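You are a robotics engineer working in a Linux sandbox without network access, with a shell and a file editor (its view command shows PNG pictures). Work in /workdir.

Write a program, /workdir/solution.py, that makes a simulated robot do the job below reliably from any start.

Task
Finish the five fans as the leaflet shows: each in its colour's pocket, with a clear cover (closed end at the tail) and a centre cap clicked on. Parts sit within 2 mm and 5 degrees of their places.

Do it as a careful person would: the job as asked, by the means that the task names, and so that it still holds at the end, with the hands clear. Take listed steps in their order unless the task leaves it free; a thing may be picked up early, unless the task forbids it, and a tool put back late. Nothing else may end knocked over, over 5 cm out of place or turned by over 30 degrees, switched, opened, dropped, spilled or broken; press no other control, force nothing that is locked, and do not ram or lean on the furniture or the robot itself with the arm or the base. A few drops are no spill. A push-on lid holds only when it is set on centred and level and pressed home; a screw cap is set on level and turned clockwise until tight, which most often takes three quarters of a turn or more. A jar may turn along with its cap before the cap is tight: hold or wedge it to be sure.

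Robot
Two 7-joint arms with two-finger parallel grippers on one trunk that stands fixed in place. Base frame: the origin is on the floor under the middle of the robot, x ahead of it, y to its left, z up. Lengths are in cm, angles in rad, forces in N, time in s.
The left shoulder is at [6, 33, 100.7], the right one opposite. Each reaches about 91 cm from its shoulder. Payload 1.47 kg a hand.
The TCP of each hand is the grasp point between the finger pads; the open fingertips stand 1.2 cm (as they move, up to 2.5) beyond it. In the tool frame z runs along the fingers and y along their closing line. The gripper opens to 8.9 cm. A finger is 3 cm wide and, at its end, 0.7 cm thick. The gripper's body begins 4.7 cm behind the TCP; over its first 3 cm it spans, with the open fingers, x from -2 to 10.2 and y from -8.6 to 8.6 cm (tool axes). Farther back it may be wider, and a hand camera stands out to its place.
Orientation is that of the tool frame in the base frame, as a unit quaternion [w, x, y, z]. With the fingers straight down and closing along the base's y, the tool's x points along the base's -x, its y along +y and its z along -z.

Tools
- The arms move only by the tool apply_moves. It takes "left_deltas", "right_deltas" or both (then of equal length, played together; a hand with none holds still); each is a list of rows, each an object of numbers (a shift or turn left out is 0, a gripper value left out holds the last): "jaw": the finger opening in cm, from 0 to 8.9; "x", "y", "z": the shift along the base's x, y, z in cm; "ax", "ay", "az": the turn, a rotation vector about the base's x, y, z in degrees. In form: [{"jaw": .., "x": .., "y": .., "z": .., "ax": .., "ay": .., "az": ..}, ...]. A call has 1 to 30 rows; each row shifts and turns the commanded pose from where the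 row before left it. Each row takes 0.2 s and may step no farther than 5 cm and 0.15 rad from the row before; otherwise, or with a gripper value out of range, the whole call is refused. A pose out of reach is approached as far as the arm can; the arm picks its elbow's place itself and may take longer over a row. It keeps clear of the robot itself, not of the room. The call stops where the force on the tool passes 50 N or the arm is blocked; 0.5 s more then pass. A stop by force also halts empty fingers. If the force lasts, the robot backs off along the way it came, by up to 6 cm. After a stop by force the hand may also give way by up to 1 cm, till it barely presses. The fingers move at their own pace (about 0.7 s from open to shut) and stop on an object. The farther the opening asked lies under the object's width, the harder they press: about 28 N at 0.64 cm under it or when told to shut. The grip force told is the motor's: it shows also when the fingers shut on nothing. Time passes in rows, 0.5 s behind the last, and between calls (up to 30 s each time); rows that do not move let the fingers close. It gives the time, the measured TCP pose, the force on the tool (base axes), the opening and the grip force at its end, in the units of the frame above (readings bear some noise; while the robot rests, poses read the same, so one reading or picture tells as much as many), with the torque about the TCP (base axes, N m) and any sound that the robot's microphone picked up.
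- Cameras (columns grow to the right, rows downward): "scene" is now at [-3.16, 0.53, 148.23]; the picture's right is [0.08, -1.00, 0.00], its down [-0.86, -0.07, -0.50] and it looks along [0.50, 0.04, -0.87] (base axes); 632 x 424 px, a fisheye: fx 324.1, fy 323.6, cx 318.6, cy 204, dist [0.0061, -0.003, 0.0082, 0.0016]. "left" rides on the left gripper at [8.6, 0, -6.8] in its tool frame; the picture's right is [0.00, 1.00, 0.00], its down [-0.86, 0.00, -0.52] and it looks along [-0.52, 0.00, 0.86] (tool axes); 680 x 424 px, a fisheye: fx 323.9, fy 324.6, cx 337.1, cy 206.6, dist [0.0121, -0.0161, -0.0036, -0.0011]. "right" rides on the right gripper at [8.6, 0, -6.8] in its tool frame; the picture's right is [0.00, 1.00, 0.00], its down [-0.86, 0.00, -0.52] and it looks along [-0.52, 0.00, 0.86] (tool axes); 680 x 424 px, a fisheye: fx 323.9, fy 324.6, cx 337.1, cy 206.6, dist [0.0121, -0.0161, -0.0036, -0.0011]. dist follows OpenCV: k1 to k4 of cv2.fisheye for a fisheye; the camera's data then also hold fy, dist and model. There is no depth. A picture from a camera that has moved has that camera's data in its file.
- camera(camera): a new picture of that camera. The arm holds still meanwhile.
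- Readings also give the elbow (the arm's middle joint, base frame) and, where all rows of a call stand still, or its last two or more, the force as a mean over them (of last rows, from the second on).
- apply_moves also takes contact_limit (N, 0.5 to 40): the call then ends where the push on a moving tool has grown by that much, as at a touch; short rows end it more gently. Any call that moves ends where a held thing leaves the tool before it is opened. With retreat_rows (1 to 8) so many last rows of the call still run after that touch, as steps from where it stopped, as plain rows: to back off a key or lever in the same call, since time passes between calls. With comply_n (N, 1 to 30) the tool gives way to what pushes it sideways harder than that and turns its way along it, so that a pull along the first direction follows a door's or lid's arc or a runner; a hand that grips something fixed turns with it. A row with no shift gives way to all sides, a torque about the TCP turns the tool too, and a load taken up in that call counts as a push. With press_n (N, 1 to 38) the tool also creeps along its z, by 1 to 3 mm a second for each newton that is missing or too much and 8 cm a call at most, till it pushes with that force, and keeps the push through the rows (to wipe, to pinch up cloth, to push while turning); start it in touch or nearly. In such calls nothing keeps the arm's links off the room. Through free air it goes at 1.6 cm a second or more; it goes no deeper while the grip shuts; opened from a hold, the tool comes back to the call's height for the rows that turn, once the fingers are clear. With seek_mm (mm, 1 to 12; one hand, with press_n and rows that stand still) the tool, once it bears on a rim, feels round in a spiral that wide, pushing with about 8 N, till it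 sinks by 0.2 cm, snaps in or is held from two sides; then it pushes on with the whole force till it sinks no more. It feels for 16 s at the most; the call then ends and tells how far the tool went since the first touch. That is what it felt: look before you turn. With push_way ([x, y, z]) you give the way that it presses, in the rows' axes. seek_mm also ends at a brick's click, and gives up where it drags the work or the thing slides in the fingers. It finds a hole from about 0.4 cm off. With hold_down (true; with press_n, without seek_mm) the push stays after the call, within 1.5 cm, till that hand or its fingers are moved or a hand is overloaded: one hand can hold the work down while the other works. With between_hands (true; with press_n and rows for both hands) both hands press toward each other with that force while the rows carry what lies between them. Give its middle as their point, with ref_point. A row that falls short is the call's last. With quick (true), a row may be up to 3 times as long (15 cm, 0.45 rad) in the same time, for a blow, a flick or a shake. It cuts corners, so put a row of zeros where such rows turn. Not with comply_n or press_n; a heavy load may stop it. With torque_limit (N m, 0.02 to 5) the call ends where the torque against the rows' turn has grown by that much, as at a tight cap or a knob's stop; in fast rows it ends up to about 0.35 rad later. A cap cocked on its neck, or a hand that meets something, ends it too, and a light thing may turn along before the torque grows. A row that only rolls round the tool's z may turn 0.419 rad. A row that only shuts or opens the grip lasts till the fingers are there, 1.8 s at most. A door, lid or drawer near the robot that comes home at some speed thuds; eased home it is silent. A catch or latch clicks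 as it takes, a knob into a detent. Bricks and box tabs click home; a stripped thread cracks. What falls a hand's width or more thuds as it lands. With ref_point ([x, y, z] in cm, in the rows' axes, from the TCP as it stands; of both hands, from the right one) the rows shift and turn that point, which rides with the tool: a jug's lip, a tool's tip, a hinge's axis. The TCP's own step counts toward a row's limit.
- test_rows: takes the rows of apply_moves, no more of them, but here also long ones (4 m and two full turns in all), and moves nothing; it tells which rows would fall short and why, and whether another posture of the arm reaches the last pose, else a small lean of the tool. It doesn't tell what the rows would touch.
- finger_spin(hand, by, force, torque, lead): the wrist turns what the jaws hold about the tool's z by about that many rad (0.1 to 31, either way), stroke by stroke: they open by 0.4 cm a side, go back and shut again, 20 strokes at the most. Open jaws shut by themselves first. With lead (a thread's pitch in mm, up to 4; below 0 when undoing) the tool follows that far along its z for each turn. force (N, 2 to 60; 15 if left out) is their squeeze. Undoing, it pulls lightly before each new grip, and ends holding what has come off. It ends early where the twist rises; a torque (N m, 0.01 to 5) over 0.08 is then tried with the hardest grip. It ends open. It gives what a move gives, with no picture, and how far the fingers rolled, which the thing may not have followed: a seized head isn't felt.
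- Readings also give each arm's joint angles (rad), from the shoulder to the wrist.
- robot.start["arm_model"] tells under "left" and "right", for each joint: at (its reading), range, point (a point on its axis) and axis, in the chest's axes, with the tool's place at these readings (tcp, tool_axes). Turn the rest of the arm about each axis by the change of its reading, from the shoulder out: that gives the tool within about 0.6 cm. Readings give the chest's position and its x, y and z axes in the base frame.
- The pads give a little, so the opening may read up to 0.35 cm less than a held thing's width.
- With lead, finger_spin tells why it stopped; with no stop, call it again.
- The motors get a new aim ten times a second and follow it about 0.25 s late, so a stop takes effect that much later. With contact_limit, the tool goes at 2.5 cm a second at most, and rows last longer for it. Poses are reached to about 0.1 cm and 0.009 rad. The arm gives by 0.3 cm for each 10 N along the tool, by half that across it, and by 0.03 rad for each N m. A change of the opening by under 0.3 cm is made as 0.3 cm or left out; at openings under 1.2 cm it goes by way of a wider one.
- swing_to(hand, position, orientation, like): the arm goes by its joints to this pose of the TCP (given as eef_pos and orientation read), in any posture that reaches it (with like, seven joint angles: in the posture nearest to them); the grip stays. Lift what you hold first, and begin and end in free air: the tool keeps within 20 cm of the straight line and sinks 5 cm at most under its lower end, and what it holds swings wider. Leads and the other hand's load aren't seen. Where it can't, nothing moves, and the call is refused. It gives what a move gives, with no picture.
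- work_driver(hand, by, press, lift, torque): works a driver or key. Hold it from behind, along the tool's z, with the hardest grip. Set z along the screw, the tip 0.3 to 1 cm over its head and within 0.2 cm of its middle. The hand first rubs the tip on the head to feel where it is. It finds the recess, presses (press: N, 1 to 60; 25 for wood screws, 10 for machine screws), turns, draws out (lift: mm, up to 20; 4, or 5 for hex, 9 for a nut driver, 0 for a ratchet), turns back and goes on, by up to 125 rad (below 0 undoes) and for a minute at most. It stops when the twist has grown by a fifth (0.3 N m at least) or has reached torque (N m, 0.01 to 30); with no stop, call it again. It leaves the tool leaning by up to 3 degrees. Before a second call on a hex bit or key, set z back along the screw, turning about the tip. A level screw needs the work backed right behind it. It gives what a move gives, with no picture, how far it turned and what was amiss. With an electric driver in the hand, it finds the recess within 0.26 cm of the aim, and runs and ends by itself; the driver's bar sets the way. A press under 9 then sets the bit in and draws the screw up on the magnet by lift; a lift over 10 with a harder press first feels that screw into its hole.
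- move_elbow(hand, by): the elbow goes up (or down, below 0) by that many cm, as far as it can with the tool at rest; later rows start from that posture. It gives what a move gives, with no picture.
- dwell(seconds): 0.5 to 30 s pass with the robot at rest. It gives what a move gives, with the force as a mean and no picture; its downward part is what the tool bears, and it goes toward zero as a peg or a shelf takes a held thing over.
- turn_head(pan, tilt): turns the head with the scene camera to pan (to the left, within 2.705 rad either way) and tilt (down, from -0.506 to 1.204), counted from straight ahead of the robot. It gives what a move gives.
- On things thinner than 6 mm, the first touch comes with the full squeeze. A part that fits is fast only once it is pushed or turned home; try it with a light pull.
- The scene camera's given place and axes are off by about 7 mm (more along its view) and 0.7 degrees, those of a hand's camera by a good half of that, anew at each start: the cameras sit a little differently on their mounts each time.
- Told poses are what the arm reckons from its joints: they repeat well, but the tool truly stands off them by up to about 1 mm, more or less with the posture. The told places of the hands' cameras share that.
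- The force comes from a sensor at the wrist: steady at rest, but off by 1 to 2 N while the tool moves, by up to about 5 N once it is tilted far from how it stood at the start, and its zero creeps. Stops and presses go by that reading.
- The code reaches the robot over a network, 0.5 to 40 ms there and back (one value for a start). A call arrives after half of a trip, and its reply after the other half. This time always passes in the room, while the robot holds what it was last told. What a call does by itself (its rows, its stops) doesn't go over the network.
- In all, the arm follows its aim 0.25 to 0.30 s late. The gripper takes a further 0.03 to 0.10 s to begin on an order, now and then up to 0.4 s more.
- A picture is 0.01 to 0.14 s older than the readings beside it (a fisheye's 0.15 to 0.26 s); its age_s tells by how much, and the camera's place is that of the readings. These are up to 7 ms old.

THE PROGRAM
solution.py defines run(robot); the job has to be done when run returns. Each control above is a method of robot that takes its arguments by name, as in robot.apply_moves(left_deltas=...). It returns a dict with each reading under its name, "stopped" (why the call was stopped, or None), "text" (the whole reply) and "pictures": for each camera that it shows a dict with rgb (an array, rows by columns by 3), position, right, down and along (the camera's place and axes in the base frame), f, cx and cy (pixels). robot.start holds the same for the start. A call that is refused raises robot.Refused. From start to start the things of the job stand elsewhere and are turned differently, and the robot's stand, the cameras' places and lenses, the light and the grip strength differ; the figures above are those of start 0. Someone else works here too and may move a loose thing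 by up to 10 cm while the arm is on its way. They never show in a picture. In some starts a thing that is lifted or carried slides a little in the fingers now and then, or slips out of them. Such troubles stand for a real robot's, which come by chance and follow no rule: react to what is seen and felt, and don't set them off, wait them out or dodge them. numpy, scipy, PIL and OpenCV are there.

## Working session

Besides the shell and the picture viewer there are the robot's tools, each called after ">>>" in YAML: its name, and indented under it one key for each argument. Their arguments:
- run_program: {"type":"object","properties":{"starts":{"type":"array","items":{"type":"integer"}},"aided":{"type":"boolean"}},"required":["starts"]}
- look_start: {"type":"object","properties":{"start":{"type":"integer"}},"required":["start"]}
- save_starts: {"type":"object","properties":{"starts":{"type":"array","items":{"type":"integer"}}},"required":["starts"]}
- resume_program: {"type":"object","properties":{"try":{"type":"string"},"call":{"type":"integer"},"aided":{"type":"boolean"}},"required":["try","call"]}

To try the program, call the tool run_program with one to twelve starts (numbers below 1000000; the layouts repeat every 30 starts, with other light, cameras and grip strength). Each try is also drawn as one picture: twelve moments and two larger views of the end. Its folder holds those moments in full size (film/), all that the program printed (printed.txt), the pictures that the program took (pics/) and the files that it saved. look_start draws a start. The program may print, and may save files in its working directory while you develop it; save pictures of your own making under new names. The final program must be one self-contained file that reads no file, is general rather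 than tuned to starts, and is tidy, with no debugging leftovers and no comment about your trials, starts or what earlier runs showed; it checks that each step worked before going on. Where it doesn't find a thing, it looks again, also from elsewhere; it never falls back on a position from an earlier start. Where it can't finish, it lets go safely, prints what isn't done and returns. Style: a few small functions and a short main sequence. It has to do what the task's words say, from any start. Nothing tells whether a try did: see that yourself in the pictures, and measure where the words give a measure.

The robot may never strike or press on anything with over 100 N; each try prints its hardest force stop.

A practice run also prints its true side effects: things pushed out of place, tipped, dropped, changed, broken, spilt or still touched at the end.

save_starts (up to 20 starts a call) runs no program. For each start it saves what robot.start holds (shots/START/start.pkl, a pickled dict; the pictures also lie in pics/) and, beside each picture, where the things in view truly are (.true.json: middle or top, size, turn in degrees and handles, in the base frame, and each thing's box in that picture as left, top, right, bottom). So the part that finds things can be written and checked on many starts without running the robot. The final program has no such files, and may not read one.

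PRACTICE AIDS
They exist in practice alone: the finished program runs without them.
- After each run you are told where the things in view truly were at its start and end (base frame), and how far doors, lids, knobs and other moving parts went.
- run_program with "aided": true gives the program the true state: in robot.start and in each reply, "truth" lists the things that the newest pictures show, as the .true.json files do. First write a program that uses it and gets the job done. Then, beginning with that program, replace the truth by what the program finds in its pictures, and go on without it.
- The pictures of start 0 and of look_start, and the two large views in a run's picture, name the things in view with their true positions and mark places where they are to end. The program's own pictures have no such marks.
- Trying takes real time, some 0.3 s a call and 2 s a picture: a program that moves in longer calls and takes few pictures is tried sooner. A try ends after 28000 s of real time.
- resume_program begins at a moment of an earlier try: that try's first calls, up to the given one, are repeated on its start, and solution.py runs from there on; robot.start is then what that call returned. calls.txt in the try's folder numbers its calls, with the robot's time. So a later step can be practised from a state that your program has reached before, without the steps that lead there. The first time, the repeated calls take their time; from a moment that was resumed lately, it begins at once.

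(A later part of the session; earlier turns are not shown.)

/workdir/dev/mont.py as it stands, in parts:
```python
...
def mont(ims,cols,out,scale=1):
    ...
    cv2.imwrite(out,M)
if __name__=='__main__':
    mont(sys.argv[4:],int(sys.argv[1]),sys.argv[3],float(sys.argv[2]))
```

```bash
cd /workdir; cut -c1-260 runs/005_start0/printed.txt; cat > dev/show.py <<'E'
import sys,pickle,cv2
sys.path.insert(0,'dev'); from mont import mont
log=pickle.load(open(sys.argv[1]+'/log.pkl','rb'))
ims=[]
for i,(n,c,p,r) in enumerate(log):
    if n and n.startswith(sys.argv[2]):
        im=p['rgb'][:,:,::-1].copy(); cv2.putText(im,f'{i} {n}',(5,20),0,0.6,(0,255,255),1); ims.append(im)
mont(ims,int(sys.argv[3]),sys.argv[5],float(sys.argv[4]))
E
python3 dev/show.py runs/005_start0 fan 3 0.95 v/a.png;python3 dev/show.py runs/005_start0 cover 3 0.95 v/b.png
```

```text
jig [54.2 12.  94.5] [54.22, 11.94, 94.49] [0.819, -0.037, -0.374, 2.325, -0.606, 0.426, 0.948] [10.01, 31.5, 130.2]
jig [54.2 12.  86.5] [54.19, 12.02, 86.56] [0.792, 0.147, -0.405, 2.367, -0.822, 0.201, 1.182] [13.8, 28.01, 128.99]
jig [55.6 14.9 86.5] [55.58, 14.88, 86.56] [-0.738, 0.283, 1.063, 2.381, 0.386, 0.176, -0.993] [17.0, 36.81, 128.09]
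jig [54.7 10.1 86.5] [54.67, 10.12, 86.57] [1.114, 0.281, -0.572, 2.159, -0.63, 0.581, 1.606] [14.0, 23.11, 127.62]
jig [60.4 10.6 86.8] [60.36, 10.57, 86.86] [0.517, 0.494, -0.148, 1.669, 0.082, 0.986, -0.19] [22.49, 24.6, 123.99]
jig [50.9 16.1 84. ] [50.89, 16.13, 83.98] [-0.904, 0.976, 1.304, 2.738, 0.38, -0.967, -1.152] [25.53, 49.51, 116.0]
jig [53.7 11.5 80.2] [53.77, 11.5, 80.15] [-0.082, 0.873, 1.012, 2.068, 1.374, -1.093, -1.588] [30.51, 30.51, 117.41]
jig [55.1 15.2 80.2] [55.11, 15.2, 80.25] [-0.77, 0.925, 1.33, 2.138, 1.676, -0.48, -1.951] [26.91, 46.09, 117.3]
jig [54.5  7.3 96.5] [54.43, 7.33, 96.54] [-0.365, 0.74, 1.44, 1.761, 1.901, -1.035, -2.059] [26.8, 35.42, 121.9]
jig [54.2 20.  77.5] [54.14, 20.04, 77.51] [-0.408, 0.773, 1.038, 2.281, 1.278, -0.827, -1.157] [28.31, 37.7, 119.8]
jig [59.2 20.  77.5] [59.25, 19.98, 77.48] [-0.344, 0.845, 0.976, 2.039, 1.401, -0.791, -1.377] [29.91, 36.91, 117.91]
jig [48.2 20.  77.5] [48.16, 20.01, 77.55] [-0.459, 0.721, 1.124, 2.512, 1.196, -0.899, -0.937] [27.0, 38.12, 121.19]
fan [48.2 32.7 87.7] [48.17, 32.65, 87.69] [-1.365, 0.59, 1.763, 2.505, 1.693, -0.712, -1.705] [14.2, 47.09, 125.61]
fan [48.2 32.7 83.7] [48.26, 32.71, 83.81] [-1.243, 0.513, 1.58, 2.59, 1.466, -0.611, -1.442] [15.6, 44.91, 126.2]
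fan [44.9 32.7 82.9] [44.9, 32.7, 82.89] [-2.424, -0.667, 2.452, 2.993, -0.084, -1.426, 0.433] [24.21, 21.49, 121.19]
fan [48.2 28.8 84.7] [48.11, 28.83, 84.71] [-1.906, -0.41, 2.494, 2.342, 2.065, -0.539, -1.679] [14.11, 19.4, 125.89]
fan [48.2 36.6 84.7] [48.21, 32.33, 84.76] [-2.667, -0.054, 2.887, 2.403, 2.419, -0.215, -2.257] [12.51, 31.1, 129.69]
fan [52.4 32.  88.4] [48.65, 32.19, 85.09] [-3.005, -0.094, 3.077, 2.272, 2.988, -0.279, -3.063] [14.01, 32.3, 129.42]
fan [50.8 39.7 82.9] [48.64, 32.16, 85.09] [-2.993, -0.096, 3.07, 2.274, 2.971, -0.281, -3.051] [14.0, 32.2, 129.4]
fan [52.3 33.5 88.4] [52.2, 33.48, 88.39] [-3.0, -0.532, 3.023, 1.559, 3.079, -1.021, -1.843] [25.31, 30.89, 123.31]
fan [52.6 32.7 82.7] [52.56, 32.59, 83.06] [-3.018, -0.25, 3.061, 2.135, 3.039, -0.267, -2.923] [18.19, 31.89, 127.82]
fan [41.9 32.7 75.9] [45.28, 32.7, 78.23] [-1.415, -0.817, 1.855, 2.843, 3.056, 0.777, -2.147] [7.5, 10.12, 119.7]
jig [54.4 -4.3 94.5] [54.47, -4.31, 94.53] [-1.208, -0.358, 1.752, 2.229, 0.576, 0.363, -0.19] [6.92, -20.7, 127.8]
jig [54.2 -3.  86.5] [54.22, -2.97, 86.55] [-1.34, -0.689, 1.965, 2.182, 0.764, 0.332, 0.169] [6.11, -12.22, 121.99]
jig [56.1 -6.3 86.5] [56.14, -6.36, 86.6] [-2.194, -0.3, 2.623, 2.142, 1.063, 0.49, -1.47] [15.69, -23.9, 127.3]
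jig [60.4 -1.6 86.8] [60.37, -1.68, 86.82] [-2.075, -0.777, 2.365, 1.429, 0.564, 1.162, -0.307] [20.41, -14.49, 118.99]
jig [50.9 -7.1 84. ] [50.81, -7.21, 83.98] [-1.098, -1.026, 1.763, 2.485, 2.578, 0.712, -1.71] [-1.1, -7.9, 114.99]
cover [ 45.5 -23.1  89.7] [45.53, -23.17, 89.8] [-0.745, -0.719, 1.206, 2.73, 1.213, 0.428, -0.536] [-3.79, -17.31, 123.99]
cover [ 45.5 -23.1  79.7] [45.52, -23.08, 79.71] [-1.243, -0.627, 1.833, 2.615, 1.955, 0.248, -1.143] [4.9, -14.1, 123.6]
cover [ 45.5 -25.2  78.1] [45.41, -25.29, 78.17] [-1.681, -0.468, 1.756, 2.724, 2.084, 0.942, -1.492] [12.7, -19.61, 126.4]
cover [ 45.5 -21.   78.1] [45.57, -20.8, 78.11] [-1.052, -1.176, 1.941, 2.553, 0.915, 0.377, 0.014] [-3.51, -6.4, 110.2]
cover [ 49.  -26.9  79.7] [48.88, -27.06, 79.7] [-2.69, -0.862, 2.253, 1.93, -1.864, -1.276, 0.52] [29.71, -26.0, 117.29]
cover [ 48.8 -28.3  76. ] [48.89, -28.28, 76.54] [-3.061, -1.178, 2.512, 1.765, -1.635, -1.655, 0.213] [34.81, -33.8, 108.0]
cover [ 45.5 -23.1  78.7] [45.42, -22.93, 78.71] [-1.758, -0.267, 2.07, 2.854, -0.127, -0.351, 0.529] [12.41, -23.91, 128.32]
cover [ 49.  -19.3  78.7] [49.05, -19.35, 78.7] [-1.487, -0.986, 1.913, 2.112, 0.524, 0.937, 1.613] [8.79, -7.31, 115.41]
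cover [ 48.8 -17.9  76. ] [48.89, -17.87, 76.35] [-1.47, -1.417, 1.977, 1.782, 0.295, 1.251, 1.904] [7.78, -3.39, 103.12]
cover [ 45.5 -23.1  79.7] [45.43, -23.08, 79.39] [-1.6, -0.323, 1.888, 2.864, -0.262, -0.374, 0.656] [11.3, -22.32, 128.04]
cover [ 44.  -23.1  75.5] [44.05, -23.15, 76.14] [-1.676, -1.299, 2.536, 2.817, 0.606, -1.295, 1.098] [12.1, -4.09, 104.4]
cap [ 45.2 -41.1  84.2] [45.0, -41.03, 83.67] [-2.213, -0.99, 1.539, 2.66, -1.274, -1.22, 1.218] [24.8, -16.59, 116.9]
cap [ 45.2 -41.1  77.2] [45.03, -41.15, 77.2] [-2.33, -1.059, 1.792, 2.66, -1.065, -1.203, 1.112] [27.71, -17.61, 114.01]
cap [ 47.1 -41.1  78.8] [47.22, -41.12, 78.81] [-2.463, -1.187, 1.74, 1.937, -1.888, -1.283, 1.962] [30.71, -19.8, 110.89]
cap [ 45.2 -43.   77.7] [45.31, -43.17, 77.98] [-2.955, -0.995, 2.11, 2.351, -1.354, -1.489, 1.183] [32.4, -32.61, 114.38]
STOP stopped in row 21 (right hand): the force on the tool changed by as much as was asked; the commanded pose now lies on the row's line, as far along as the tool got
touch 8.9 8.87 [41.98, -10.03, 75.32] [0.1, 0.2, 0.3] stopped in row 21 (right hand): the force on the tool changed by as much as was asked; the commanded pose now lies on the row's line, as far along as the tool got
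[41.98, -10.03, 75.32] [0.0, 0.2, 0.1]
STOP stopped in row 11 (right hand): the force on the tool changed by as much as was asked; the commanded pose now lies on the row's line, as far along as the tool got
touch 5.2 5.2 [41.95, -9.93, 76.32] [-0.1, 0.3, 0.2] stopped in row 11 (right hand): the force on the tool changed by as much as was asked; the commanded pose now lies on the row's line, as far along as the tool got
[41.96, -9.93, 76.32] [-0.1, 0.1, 0.0]
STOP stopped in row 10 (right hand): the force on the tool changed by as much as was asked; the commanded pose now lies on the row's line, as far along as the tool got
touch 3.2 3.2 [41.96, -10.04, 76.54] [-0.5, 0.2, 0.5] stopped in row 10 (right hand): the force on the tool changed by as much as was asked; the commanded pose now lies on the row's line, as far along as the tool got
[41.97, -10.03, 76.54] [-0.1, 0.0, 0.2]
STOP stopped in row 7 (right hand): the force on the tool changed by as much as was asked; the commanded pose now lies on the row's line, as far along as the tool got
touch 2.2 2.19 [42.02, -9.97, 76.58] [0.0, 0.2, 0.4] stopped in row 7 (right hand): the force on the tool changed by as much as was asked; the commanded pose now lies on the row's line, as far along as the tool got
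[42.02, -9.97, 76.58] [-0.1, 0.0, 0.2]
STOP stopped in row 10 (right hand): the force on the tool changed by as much as was asked; the commanded pose now lies on the row's line, as far along as the tool got
touch 0 0.0 [42.0, -10.02, 76.48] [-0.3, -0.1, 0.6] stopped in row 10 (right hand): the force on the tool changed by as much as was asked; the commanded pose now lies on the row's line, as far along as the tool got
[42.02, -10.01, 76.48] [-0.1, 0.0, 0.4]
STOP stopped in row 10 (right hand): the force on the tool changed by as much as was asked; the commanded pose now lies on the row's line, as far along as the tool got
touch 5.2 5.17 [42.04, -10.01, 76.72] [1.6, 1.5, 0.8] stopped in row 10 (right hand): the force on the tool changed by as much as was asked; the commanded pose now lies on the row's line, as far along as the tool got
[42.05, -9.99, 76.72] [1.5, 1.6, 0.4]
STOP stopped in row 7 (right hand): the force on the tool changed by as much as was asked; the commanded pose now lies on the row's line, as far along as the tool got
touch 3.2 3.16 [42.0, -10.06, 76.95] [1.5, 1.4, 0.6] stopped in row 7 (right hand): the force on the tool changed by as much as was asked; the commanded pose now lies on the row's line, as far along as the tool got
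[42.01, -10.04, 76.95] [1.4, 1.4, 0.6]
STOP stopped in row 8 (right hand): the force on the tool changed by as much as was asked; the commanded pose now lies on the row's line, as far along as the tool got
touch 2.2 2.16 [42.01, -10.01, 76.97] [1.6, 1.6, 0.4] stopped in row 8 (right hand): the force on the tool changed by as much as was asked; the commanded pose now lies on the row's line, as far along as the tool got
[42.02, -10.01, 76.97] [1.6, 1.5, 0.4]
STOP stopped in row 8 (right hand): the force on the tool changed by as much as was asked; the commanded pose now lies on the row's line, as far along as the tool got
touch 0 0.0 [41.99, -9.97, 76.89] [1.2, 1.5, 1.4] stopped in row 8 (right hand): the force on the tool changed by as much as was asked; the commanded pose now lies on the row's line, as far along as the tool got
[41.99, -9.97, 76.89] [1.2, 1.4, 1.3]
time: 185.2
left_eef_pos: [42.01, 34.97, 100.0]
left_orientation: [0.0, 0.963, 0.001, 0.268]
left_force: [-0.1, -0.4, -0.5]
left_mean force: [0.04, -0.4, -0.44]
left_wrist_torque: [0.05, 0.01, -0.04]
left_width: 8.87
left_finger_force: 0.0
left_joint angles: [-0.66, -0.922, 0.546, 2.763, 0.777, 0.785, -0.63]
left_elbow: [-8.61, 18.19, 121.99]
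right_eef_pos: [41.99, -9.97, 76.89]
right_orientation: [0.0, 0.966, -0.002, 0.258]
right_force: [1.2, 1.4, 1.3]
right_mean force: [1.28, 1.52, 1.31]
right_wrist_torque: [-0.21, 0.24, -0.1]
right_width: 0.0
right_finger_force: 22.0
right_joint angles: [-1.267, -1.047, 1.691, 2.459, -1.452, -0.665, 2.405]
right_elbow: [3.3, -6.9, 114.8]
chest position: [-0.01, -0.01, 100.71]
chest axes: [[1.0, 0.0, 0.0], [0.0, 1.0, 0.0], [0.0, 0.0, 1.0]]
head pan, tilt: [0.075, 1.049]
{'stopped': None, 'text': 'right hand would fall short: row 1, 2 (row 1: joint 7 at its end (1 is at the shoulder); short by 1.3 cm and 0.0 rad; no clear posture reaches the last pose from here)', 'right hand would fall short': 'row 1, 2 (row 1: joint 7 at its
```

View /workdir/v/a.png

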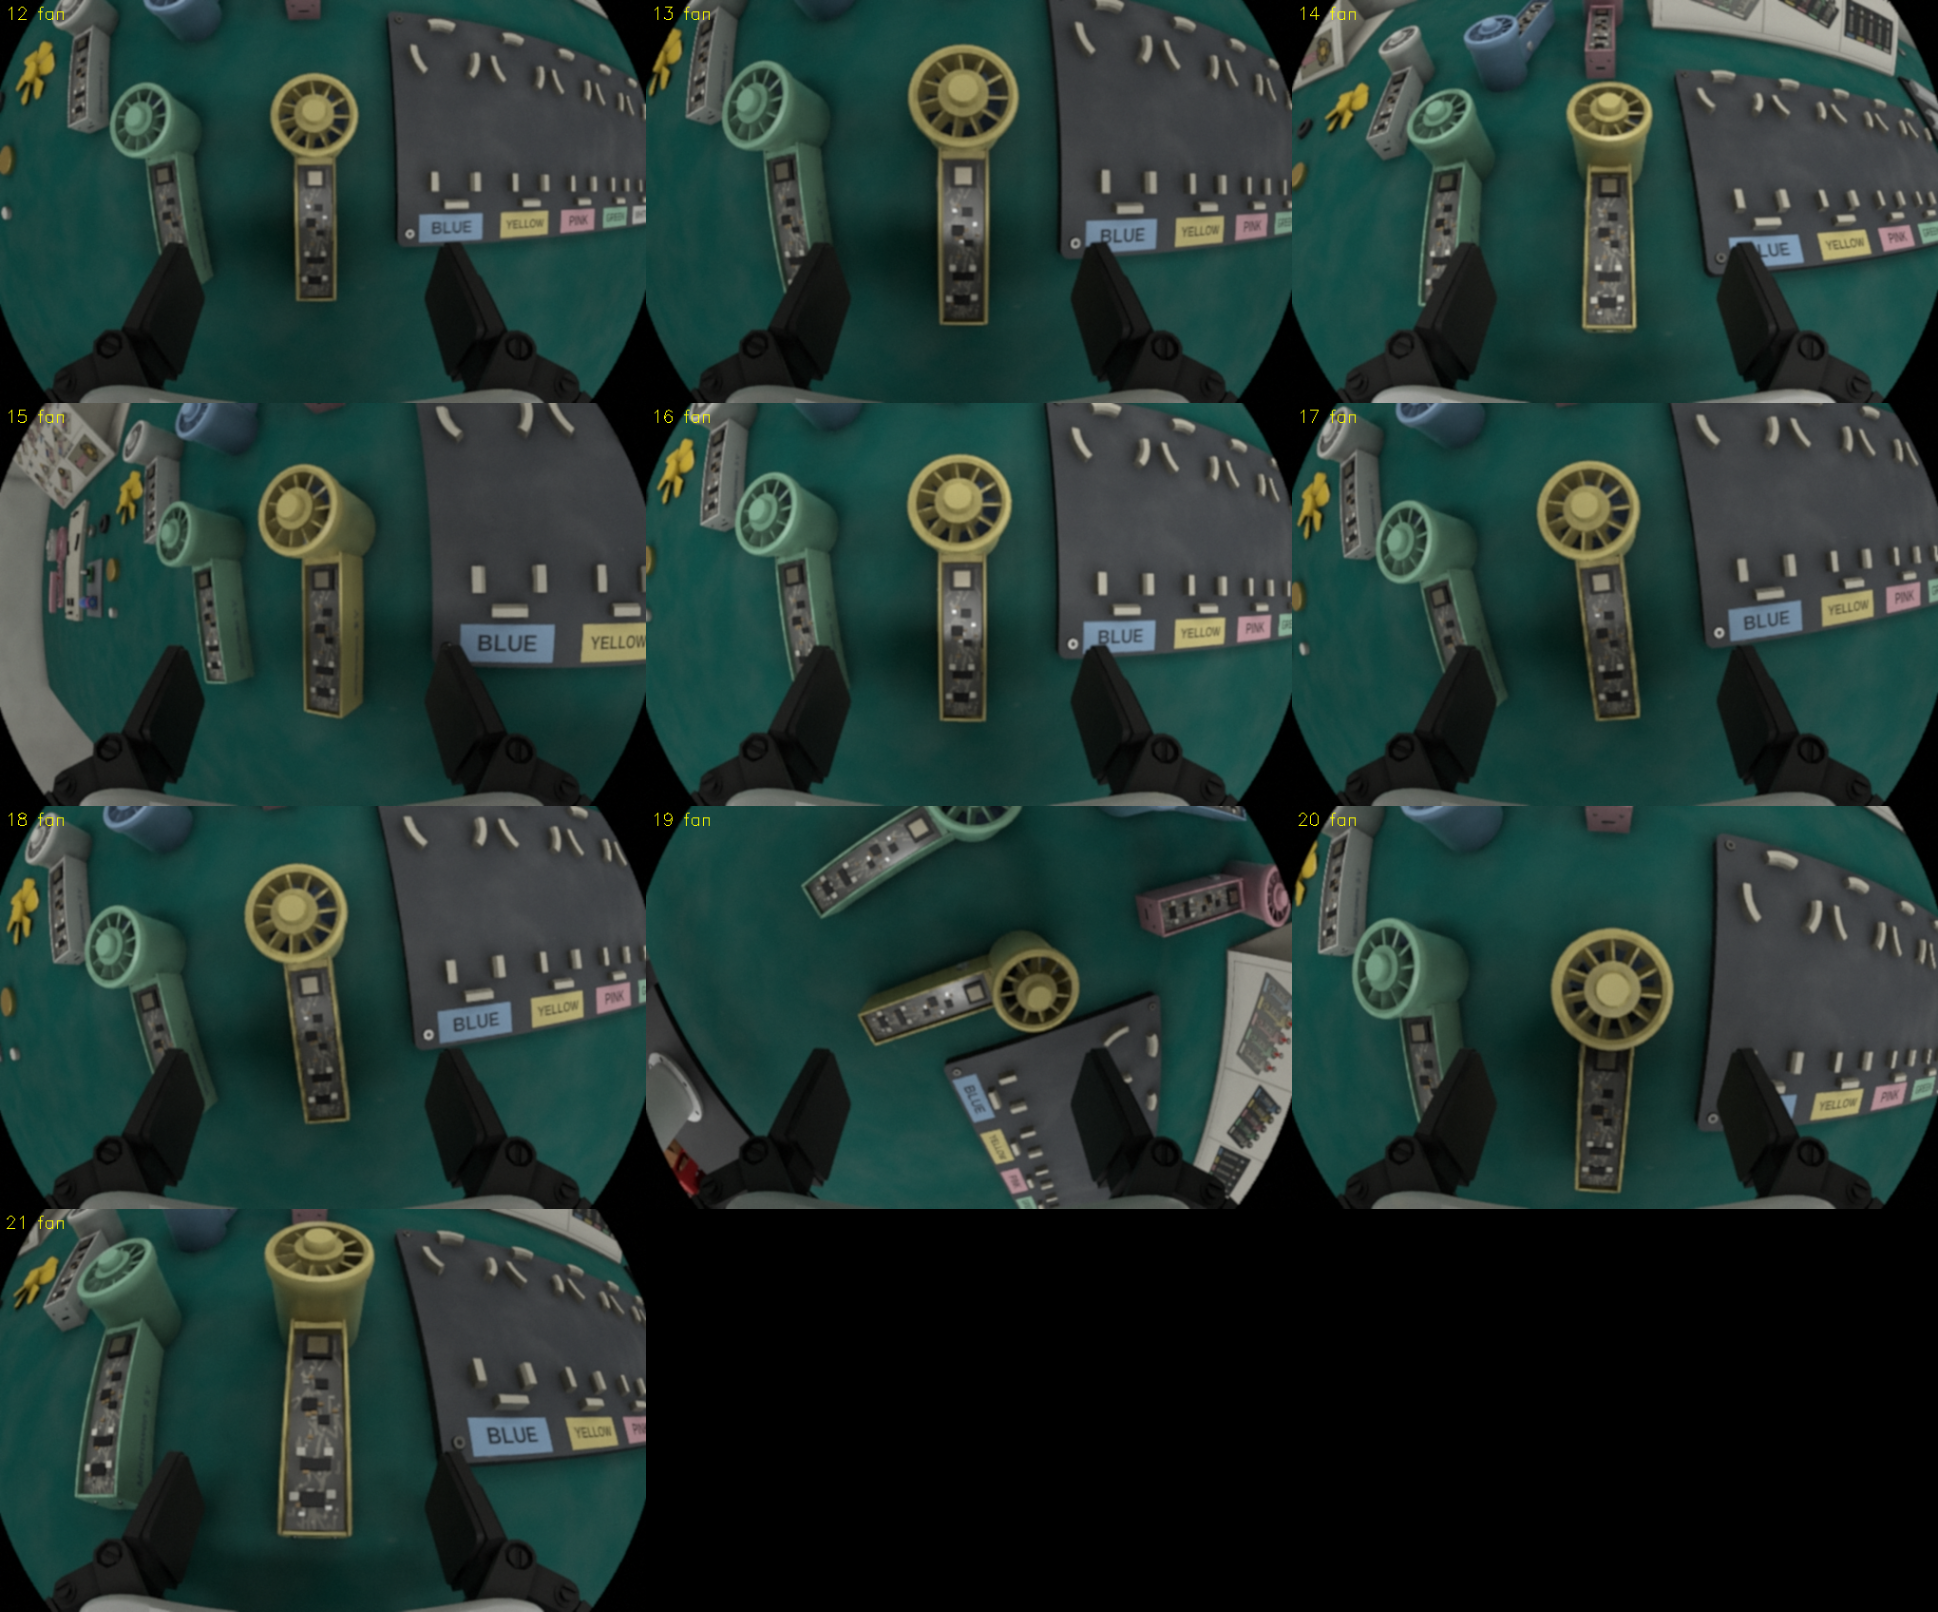

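View /workdir/v/b.png

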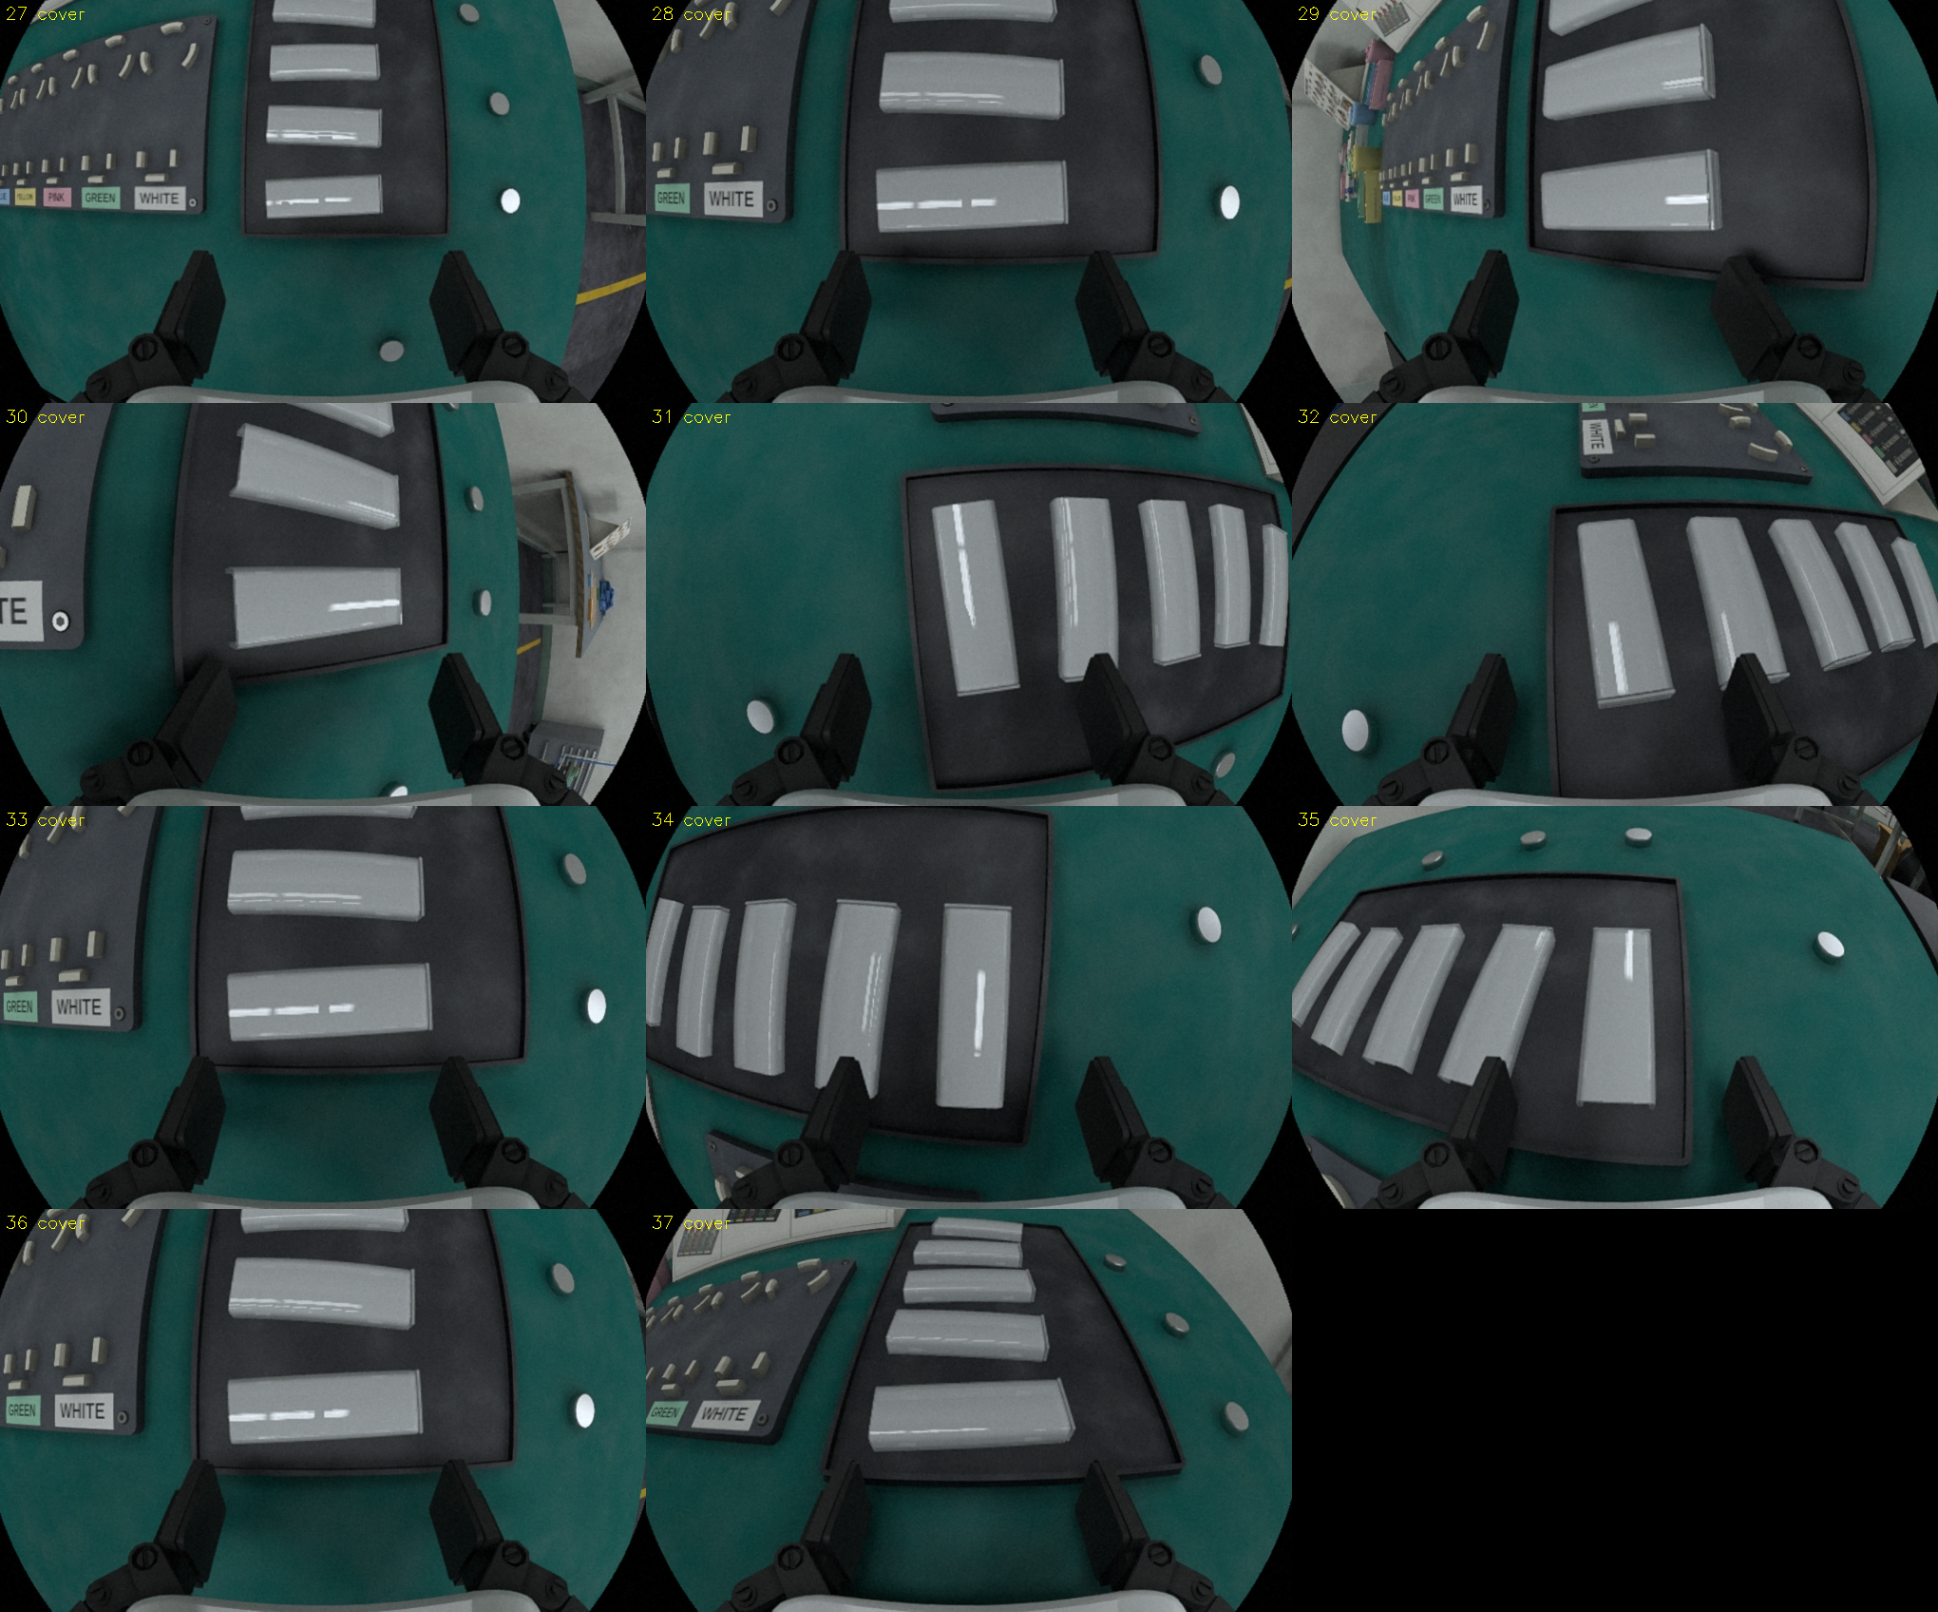

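```bash
cd /workdir; cat > dev/cam.py <<'E'
import numpy as np, cv2, pickle
from scipy.spatial.transform import Rotation as Rot
from scipy.optimize import least_squares
class View:
    def __init__(s,p,fix=np.zeros(6)):
        s.p=p; s.rgb=p['rgb']
        A=np.array([p['right'],p['down'],p['along']]).T
        u,_,vt=np.linalg.svd(A); s.A0=u@vt; s.c0=np.array(p['position'])
        s.f=np.array([p['f'],p['fy']]); s.c=np.array([p['cx'],p['cy']]); s.k=p['dist']
        s.set(fix)
    def set(s,fix):
        s.pos=s.c0+s.A0@fix[:3]; s.A=s.A0@Rot.from_rotvec(fix[3:6]).as_matrix(); return s
    def proj(s,P):
        q=(np.asarray(P,float)-s.pos)@s.A
        r=np.hypot(q[...,0],q[...,1])+1e-9; t=np.arctan2(r,q[...,2]); t2=t*t
        d=t*(1+t2*(s.k[0]+t2*(s.k[1]+t2*(s.k[2]+t2*s.k[3]))))
        return q[...,:2]*(d/r)[...,None]*s.f+s.c
    def ray(s,uv):
        m=(np.asarray(uv,float)-s.c)/s.f; d=np.linalg.norm(m,axis=-1)+1e-9; t=d.copy()
        for _ in range(8):
            t2=t*t; t=d/(1+t2*(s.k[0]+t2*(s.k[1]+t2*(s.k[2]+t2*s.k[3]))))
        return np.concatenate([m*(np.sin(t)/d)[...,None],np.cos(t)[...,None]],-1)@s.A.T
    def hit(s,uv,z):
        r=s.ray(uv); return s.pos+r*((z-s.pos[2])/r[...,2])[...,None]
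    def ortho(s,x0,x1,y0,y1,z,res):
        xs=np.arange(x1,x0,-res); ys=np.arange(y1,y0,-res)
        P=np.stack(np.broadcast_arrays(xs[:,None],ys[None,:],z),-1)
        uv=s.proj(P).astype(np.float32)
        return cv2.remap(s.rgb,uv[...,0],uv[...,1],cv2.INTER_CUBIC)
E
cat > dev/ba.py <<'E'
import sys; sys.path.insert(0,'dev')
from cam import *
log=pickle.load(open('runs/005_start0/log.pkl','rb'))
out={}
for hand in('left','right'):
    V=[View(p) for n,c,p,r in log if c==hand and n in('jig','fan','cover')]
    # features on ortho pictures of the fixture plane
    sift=cv2.SIFT_create(contrastThreshold=0.02); F=[]
    for v in V:
        o=cv2.cvtColor(v.ortho(44,72,-16,28,74.9,0.05),cv2.COLOR_RGB2GRAY)
        k,d=sift.detectAndCompute(o,None)
        P=np.array([[72-q.pt[1]*.05,28-q.pt[0]*.05,74.9] for q in k]).reshape(-1,3)
        ok=(P[:,0]<50.8)&(P[:,0]>47.5)|(P[:,0]>66)&(abs(P[:,1]-6.5)>17)&(abs(P[:,1]-6.5)<19)
        uv=v.proj(P)
        ok&=(uv[:,1]<250)|(abs(uv[:,0]-337)<70)&(uv[:,1]<380)
        ok&=(np.linalg.norm(P-v.pos,axis=1)<33)&(uv[:,1]>5)
        F.append((P[ok],d[ok] if d is not None else None,uv[ok]))
    M=[]
    for i in range(len(V)):
        for j in range(i):
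            if len(F[i][0])<5 or len(F[j][0])<5: continue
            for a,b in cv2.BFMatcher().knnMatch(F[i][1],F[j][1],k=2):
                if a.distance<0.7*b.distance and np.linalg.norm(F[i][0][a.queryIdx]-F[j][0][a.trainIdx])<1.5:
                    M.append((i,j,*F[i][2][a.queryIdx],*F[j][2][a.trainIdx]))
    M=np.array(M); print(hand,len(V),len(M))
    def res(x):
        A=np.zeros((len(M),3));B=A.copy()
        for k,v in enumerate(V):
            v.set(x[:6]); m=M[:,0]==k; A[m]=v.hit(M[m,2:4],x[6]); m=M[:,1]==k; B[m]=v.hit(M[m,4:6],x[6])
        return (A-B)[:,:2].ravel()
    s=least_squares(res,np.r_[np.zeros(6),74.9],loss='soft_l1',f_scale=0.03)
    print(np.round(s.x[:3],3),np.round(np.degrees(s.x[3:6]),3),s.x[6],np.median(abs(s.fun)),np.median(abs(res(np.r_[np.zeros(6),74.9]))))
    out[hand]=s.x[:6]
pickle.dump(out,open('dev/fix0.pkl','wb'))
E
python3 dev/ba.py; python3 dev/show.py runs/005_start0 jig 4 0.7 v/a.png
```

```text
left 22 1748
[0.254 0.474 0.386] [0.043 0.152 0.215] 75.1549986192507 0.022097480398896252 0.16902770986266802
right 16 1810
[-0.279 -0.038 -0.542] [-0.202 -0.014 -0.035] 74.96139467004396 0.03063374438879851 0.18111266879058885
```

View /workdir/v/a.png

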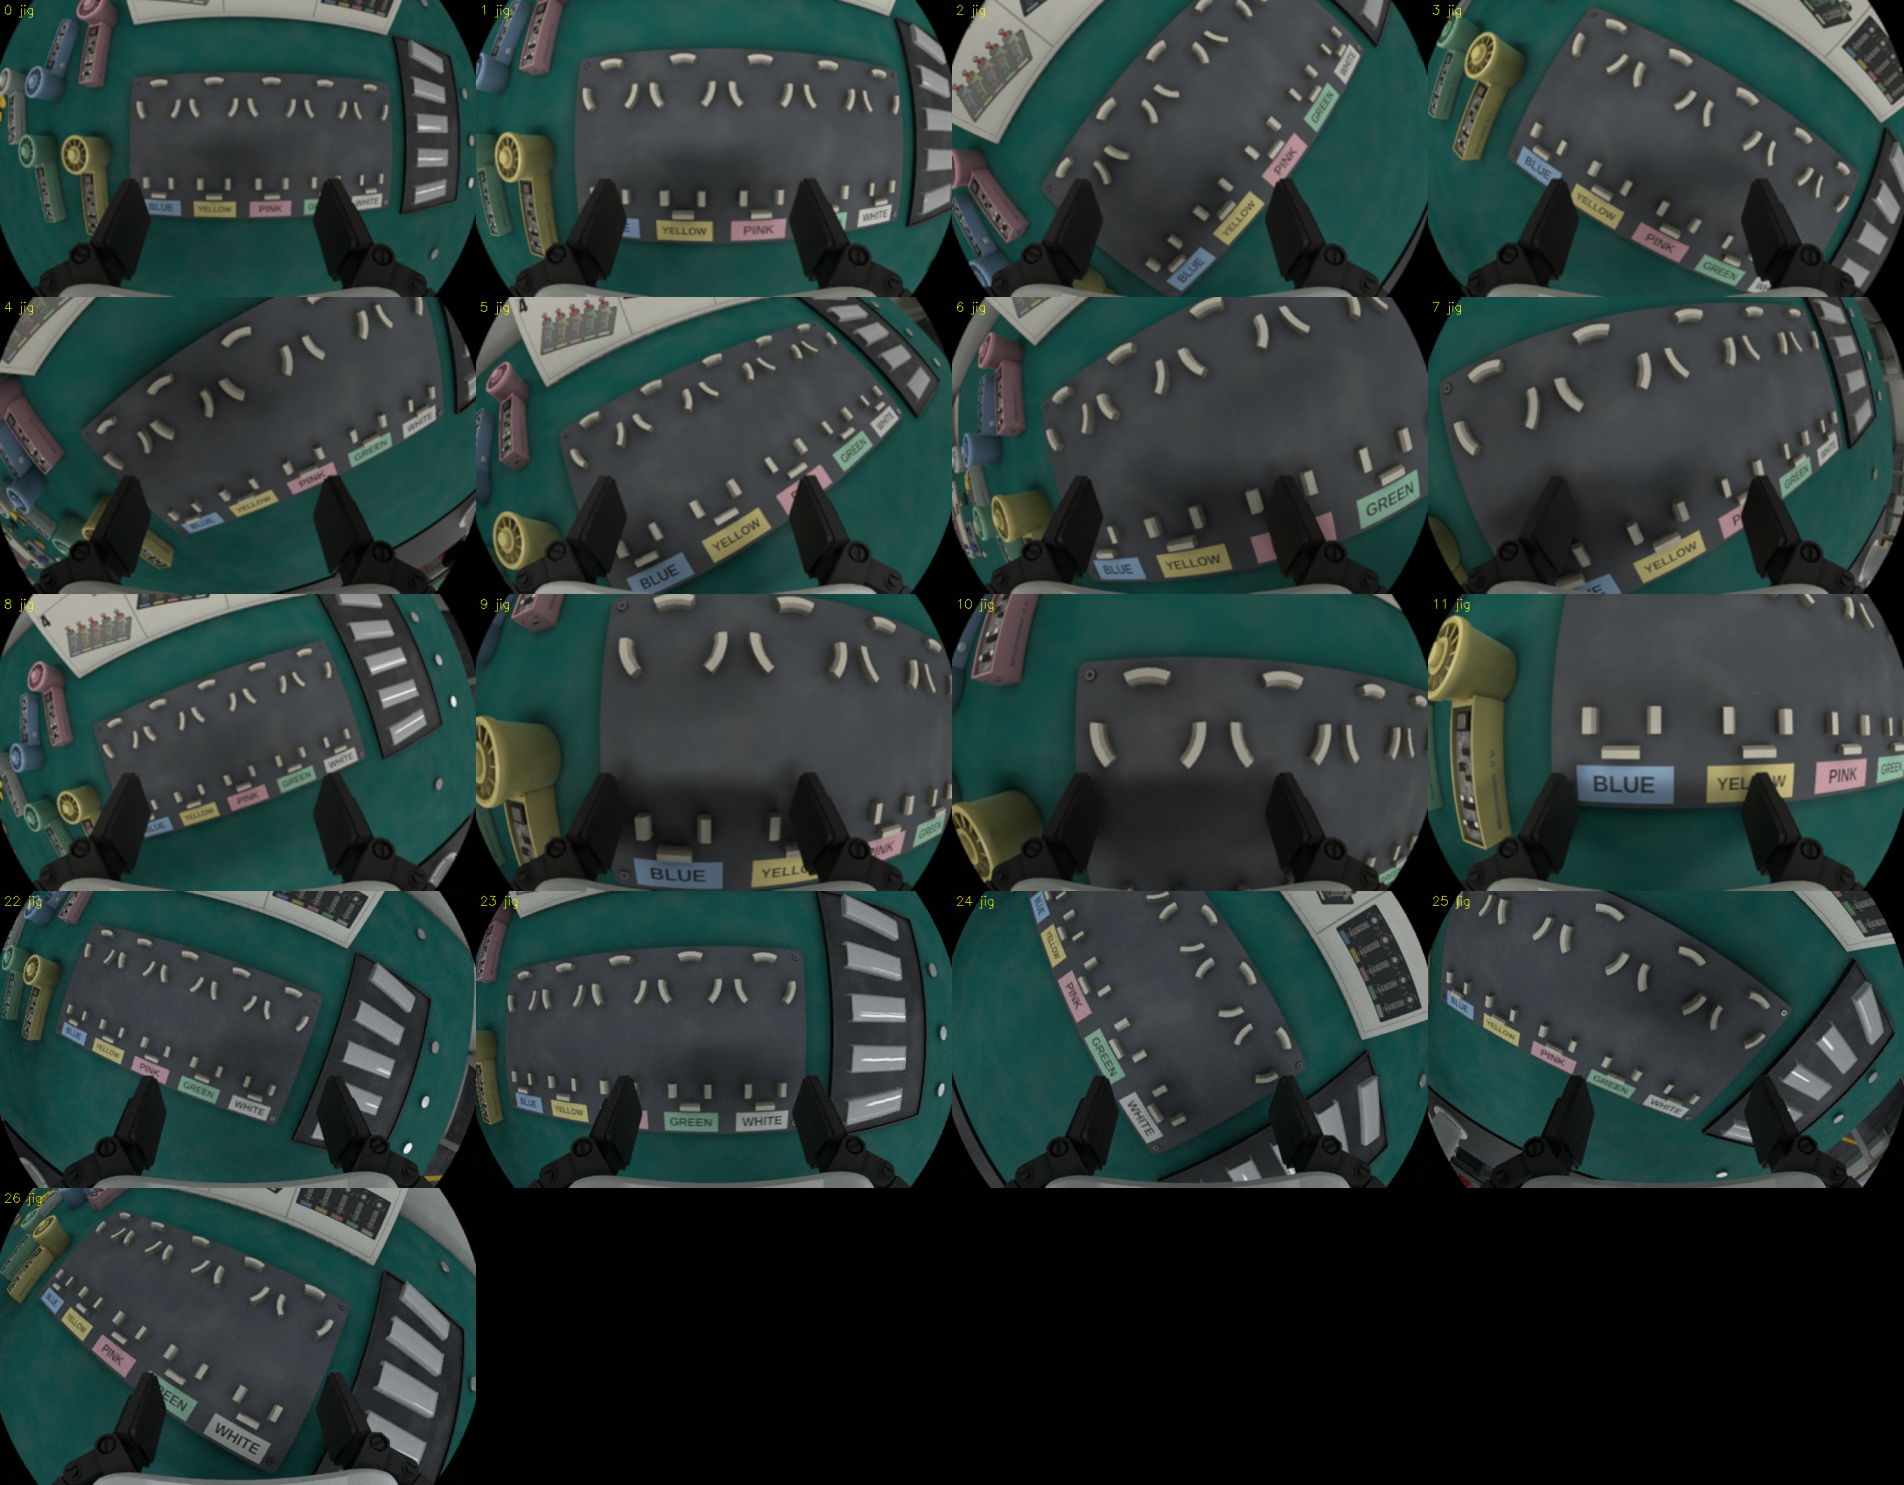

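```bash
cd /workdir; cat > dev/o1.py <<'E'
import sys; sys.path.insert(0,'dev')
from cam import *; from mont import mont
log=pickle.load(open('runs/005_start0/log.pkl','rb')); fx=pickle.load(open('dev/fix0.pkl','rb'))
V=[View(p,fx.get(c,np.zeros(6))) for n,c,p,r in log]
def grid(v,x0,x1,y0,y1,z,res,gain=1.4):
    o=np.clip(v.ortho(x0,x1,y0,y1,z,res)[:,:,::-1]*gain,0,255).astype(np.uint8).copy()
    for x in np.arange(np.ceil(x0),x1):
        r=int(round((x1-x)/res)); cv2.line(o,(0,r),(12,r),(0,255,255)); cv2.putText(o,'%d'%x,(14,r+4),0,0.4,(0,255,255))
        for y in np.arange(np.ceil(y0),y1): cv2.circle(o,(int(round((y1-y)/res)),r),1,(0,0,255),-1)
    for y in np.arange(np.ceil(y0),y1):
        c=int(round((y1-y)/res)); cv2.putText(o,'%d'%y,(c-8,12),0,0.4,(0,255,255))
    return o
if __name__=='__main__':
    mont([grid(V[1],46,70,-13,26,75.15,0.022)],1,'v/a.png')
    mont([grid(V[11],47,56,16,26,75.15,0.0125),grid(V[11],47,56,16,26,75.8,0.0125),grid(V[10],60,69,16,26,75.15,0.0125),grid(V[10],60,69,16,26,75.8,0.0125)],2,'v/b.png')
E
python3 dev/o1.py
```

```text
(no output)
```

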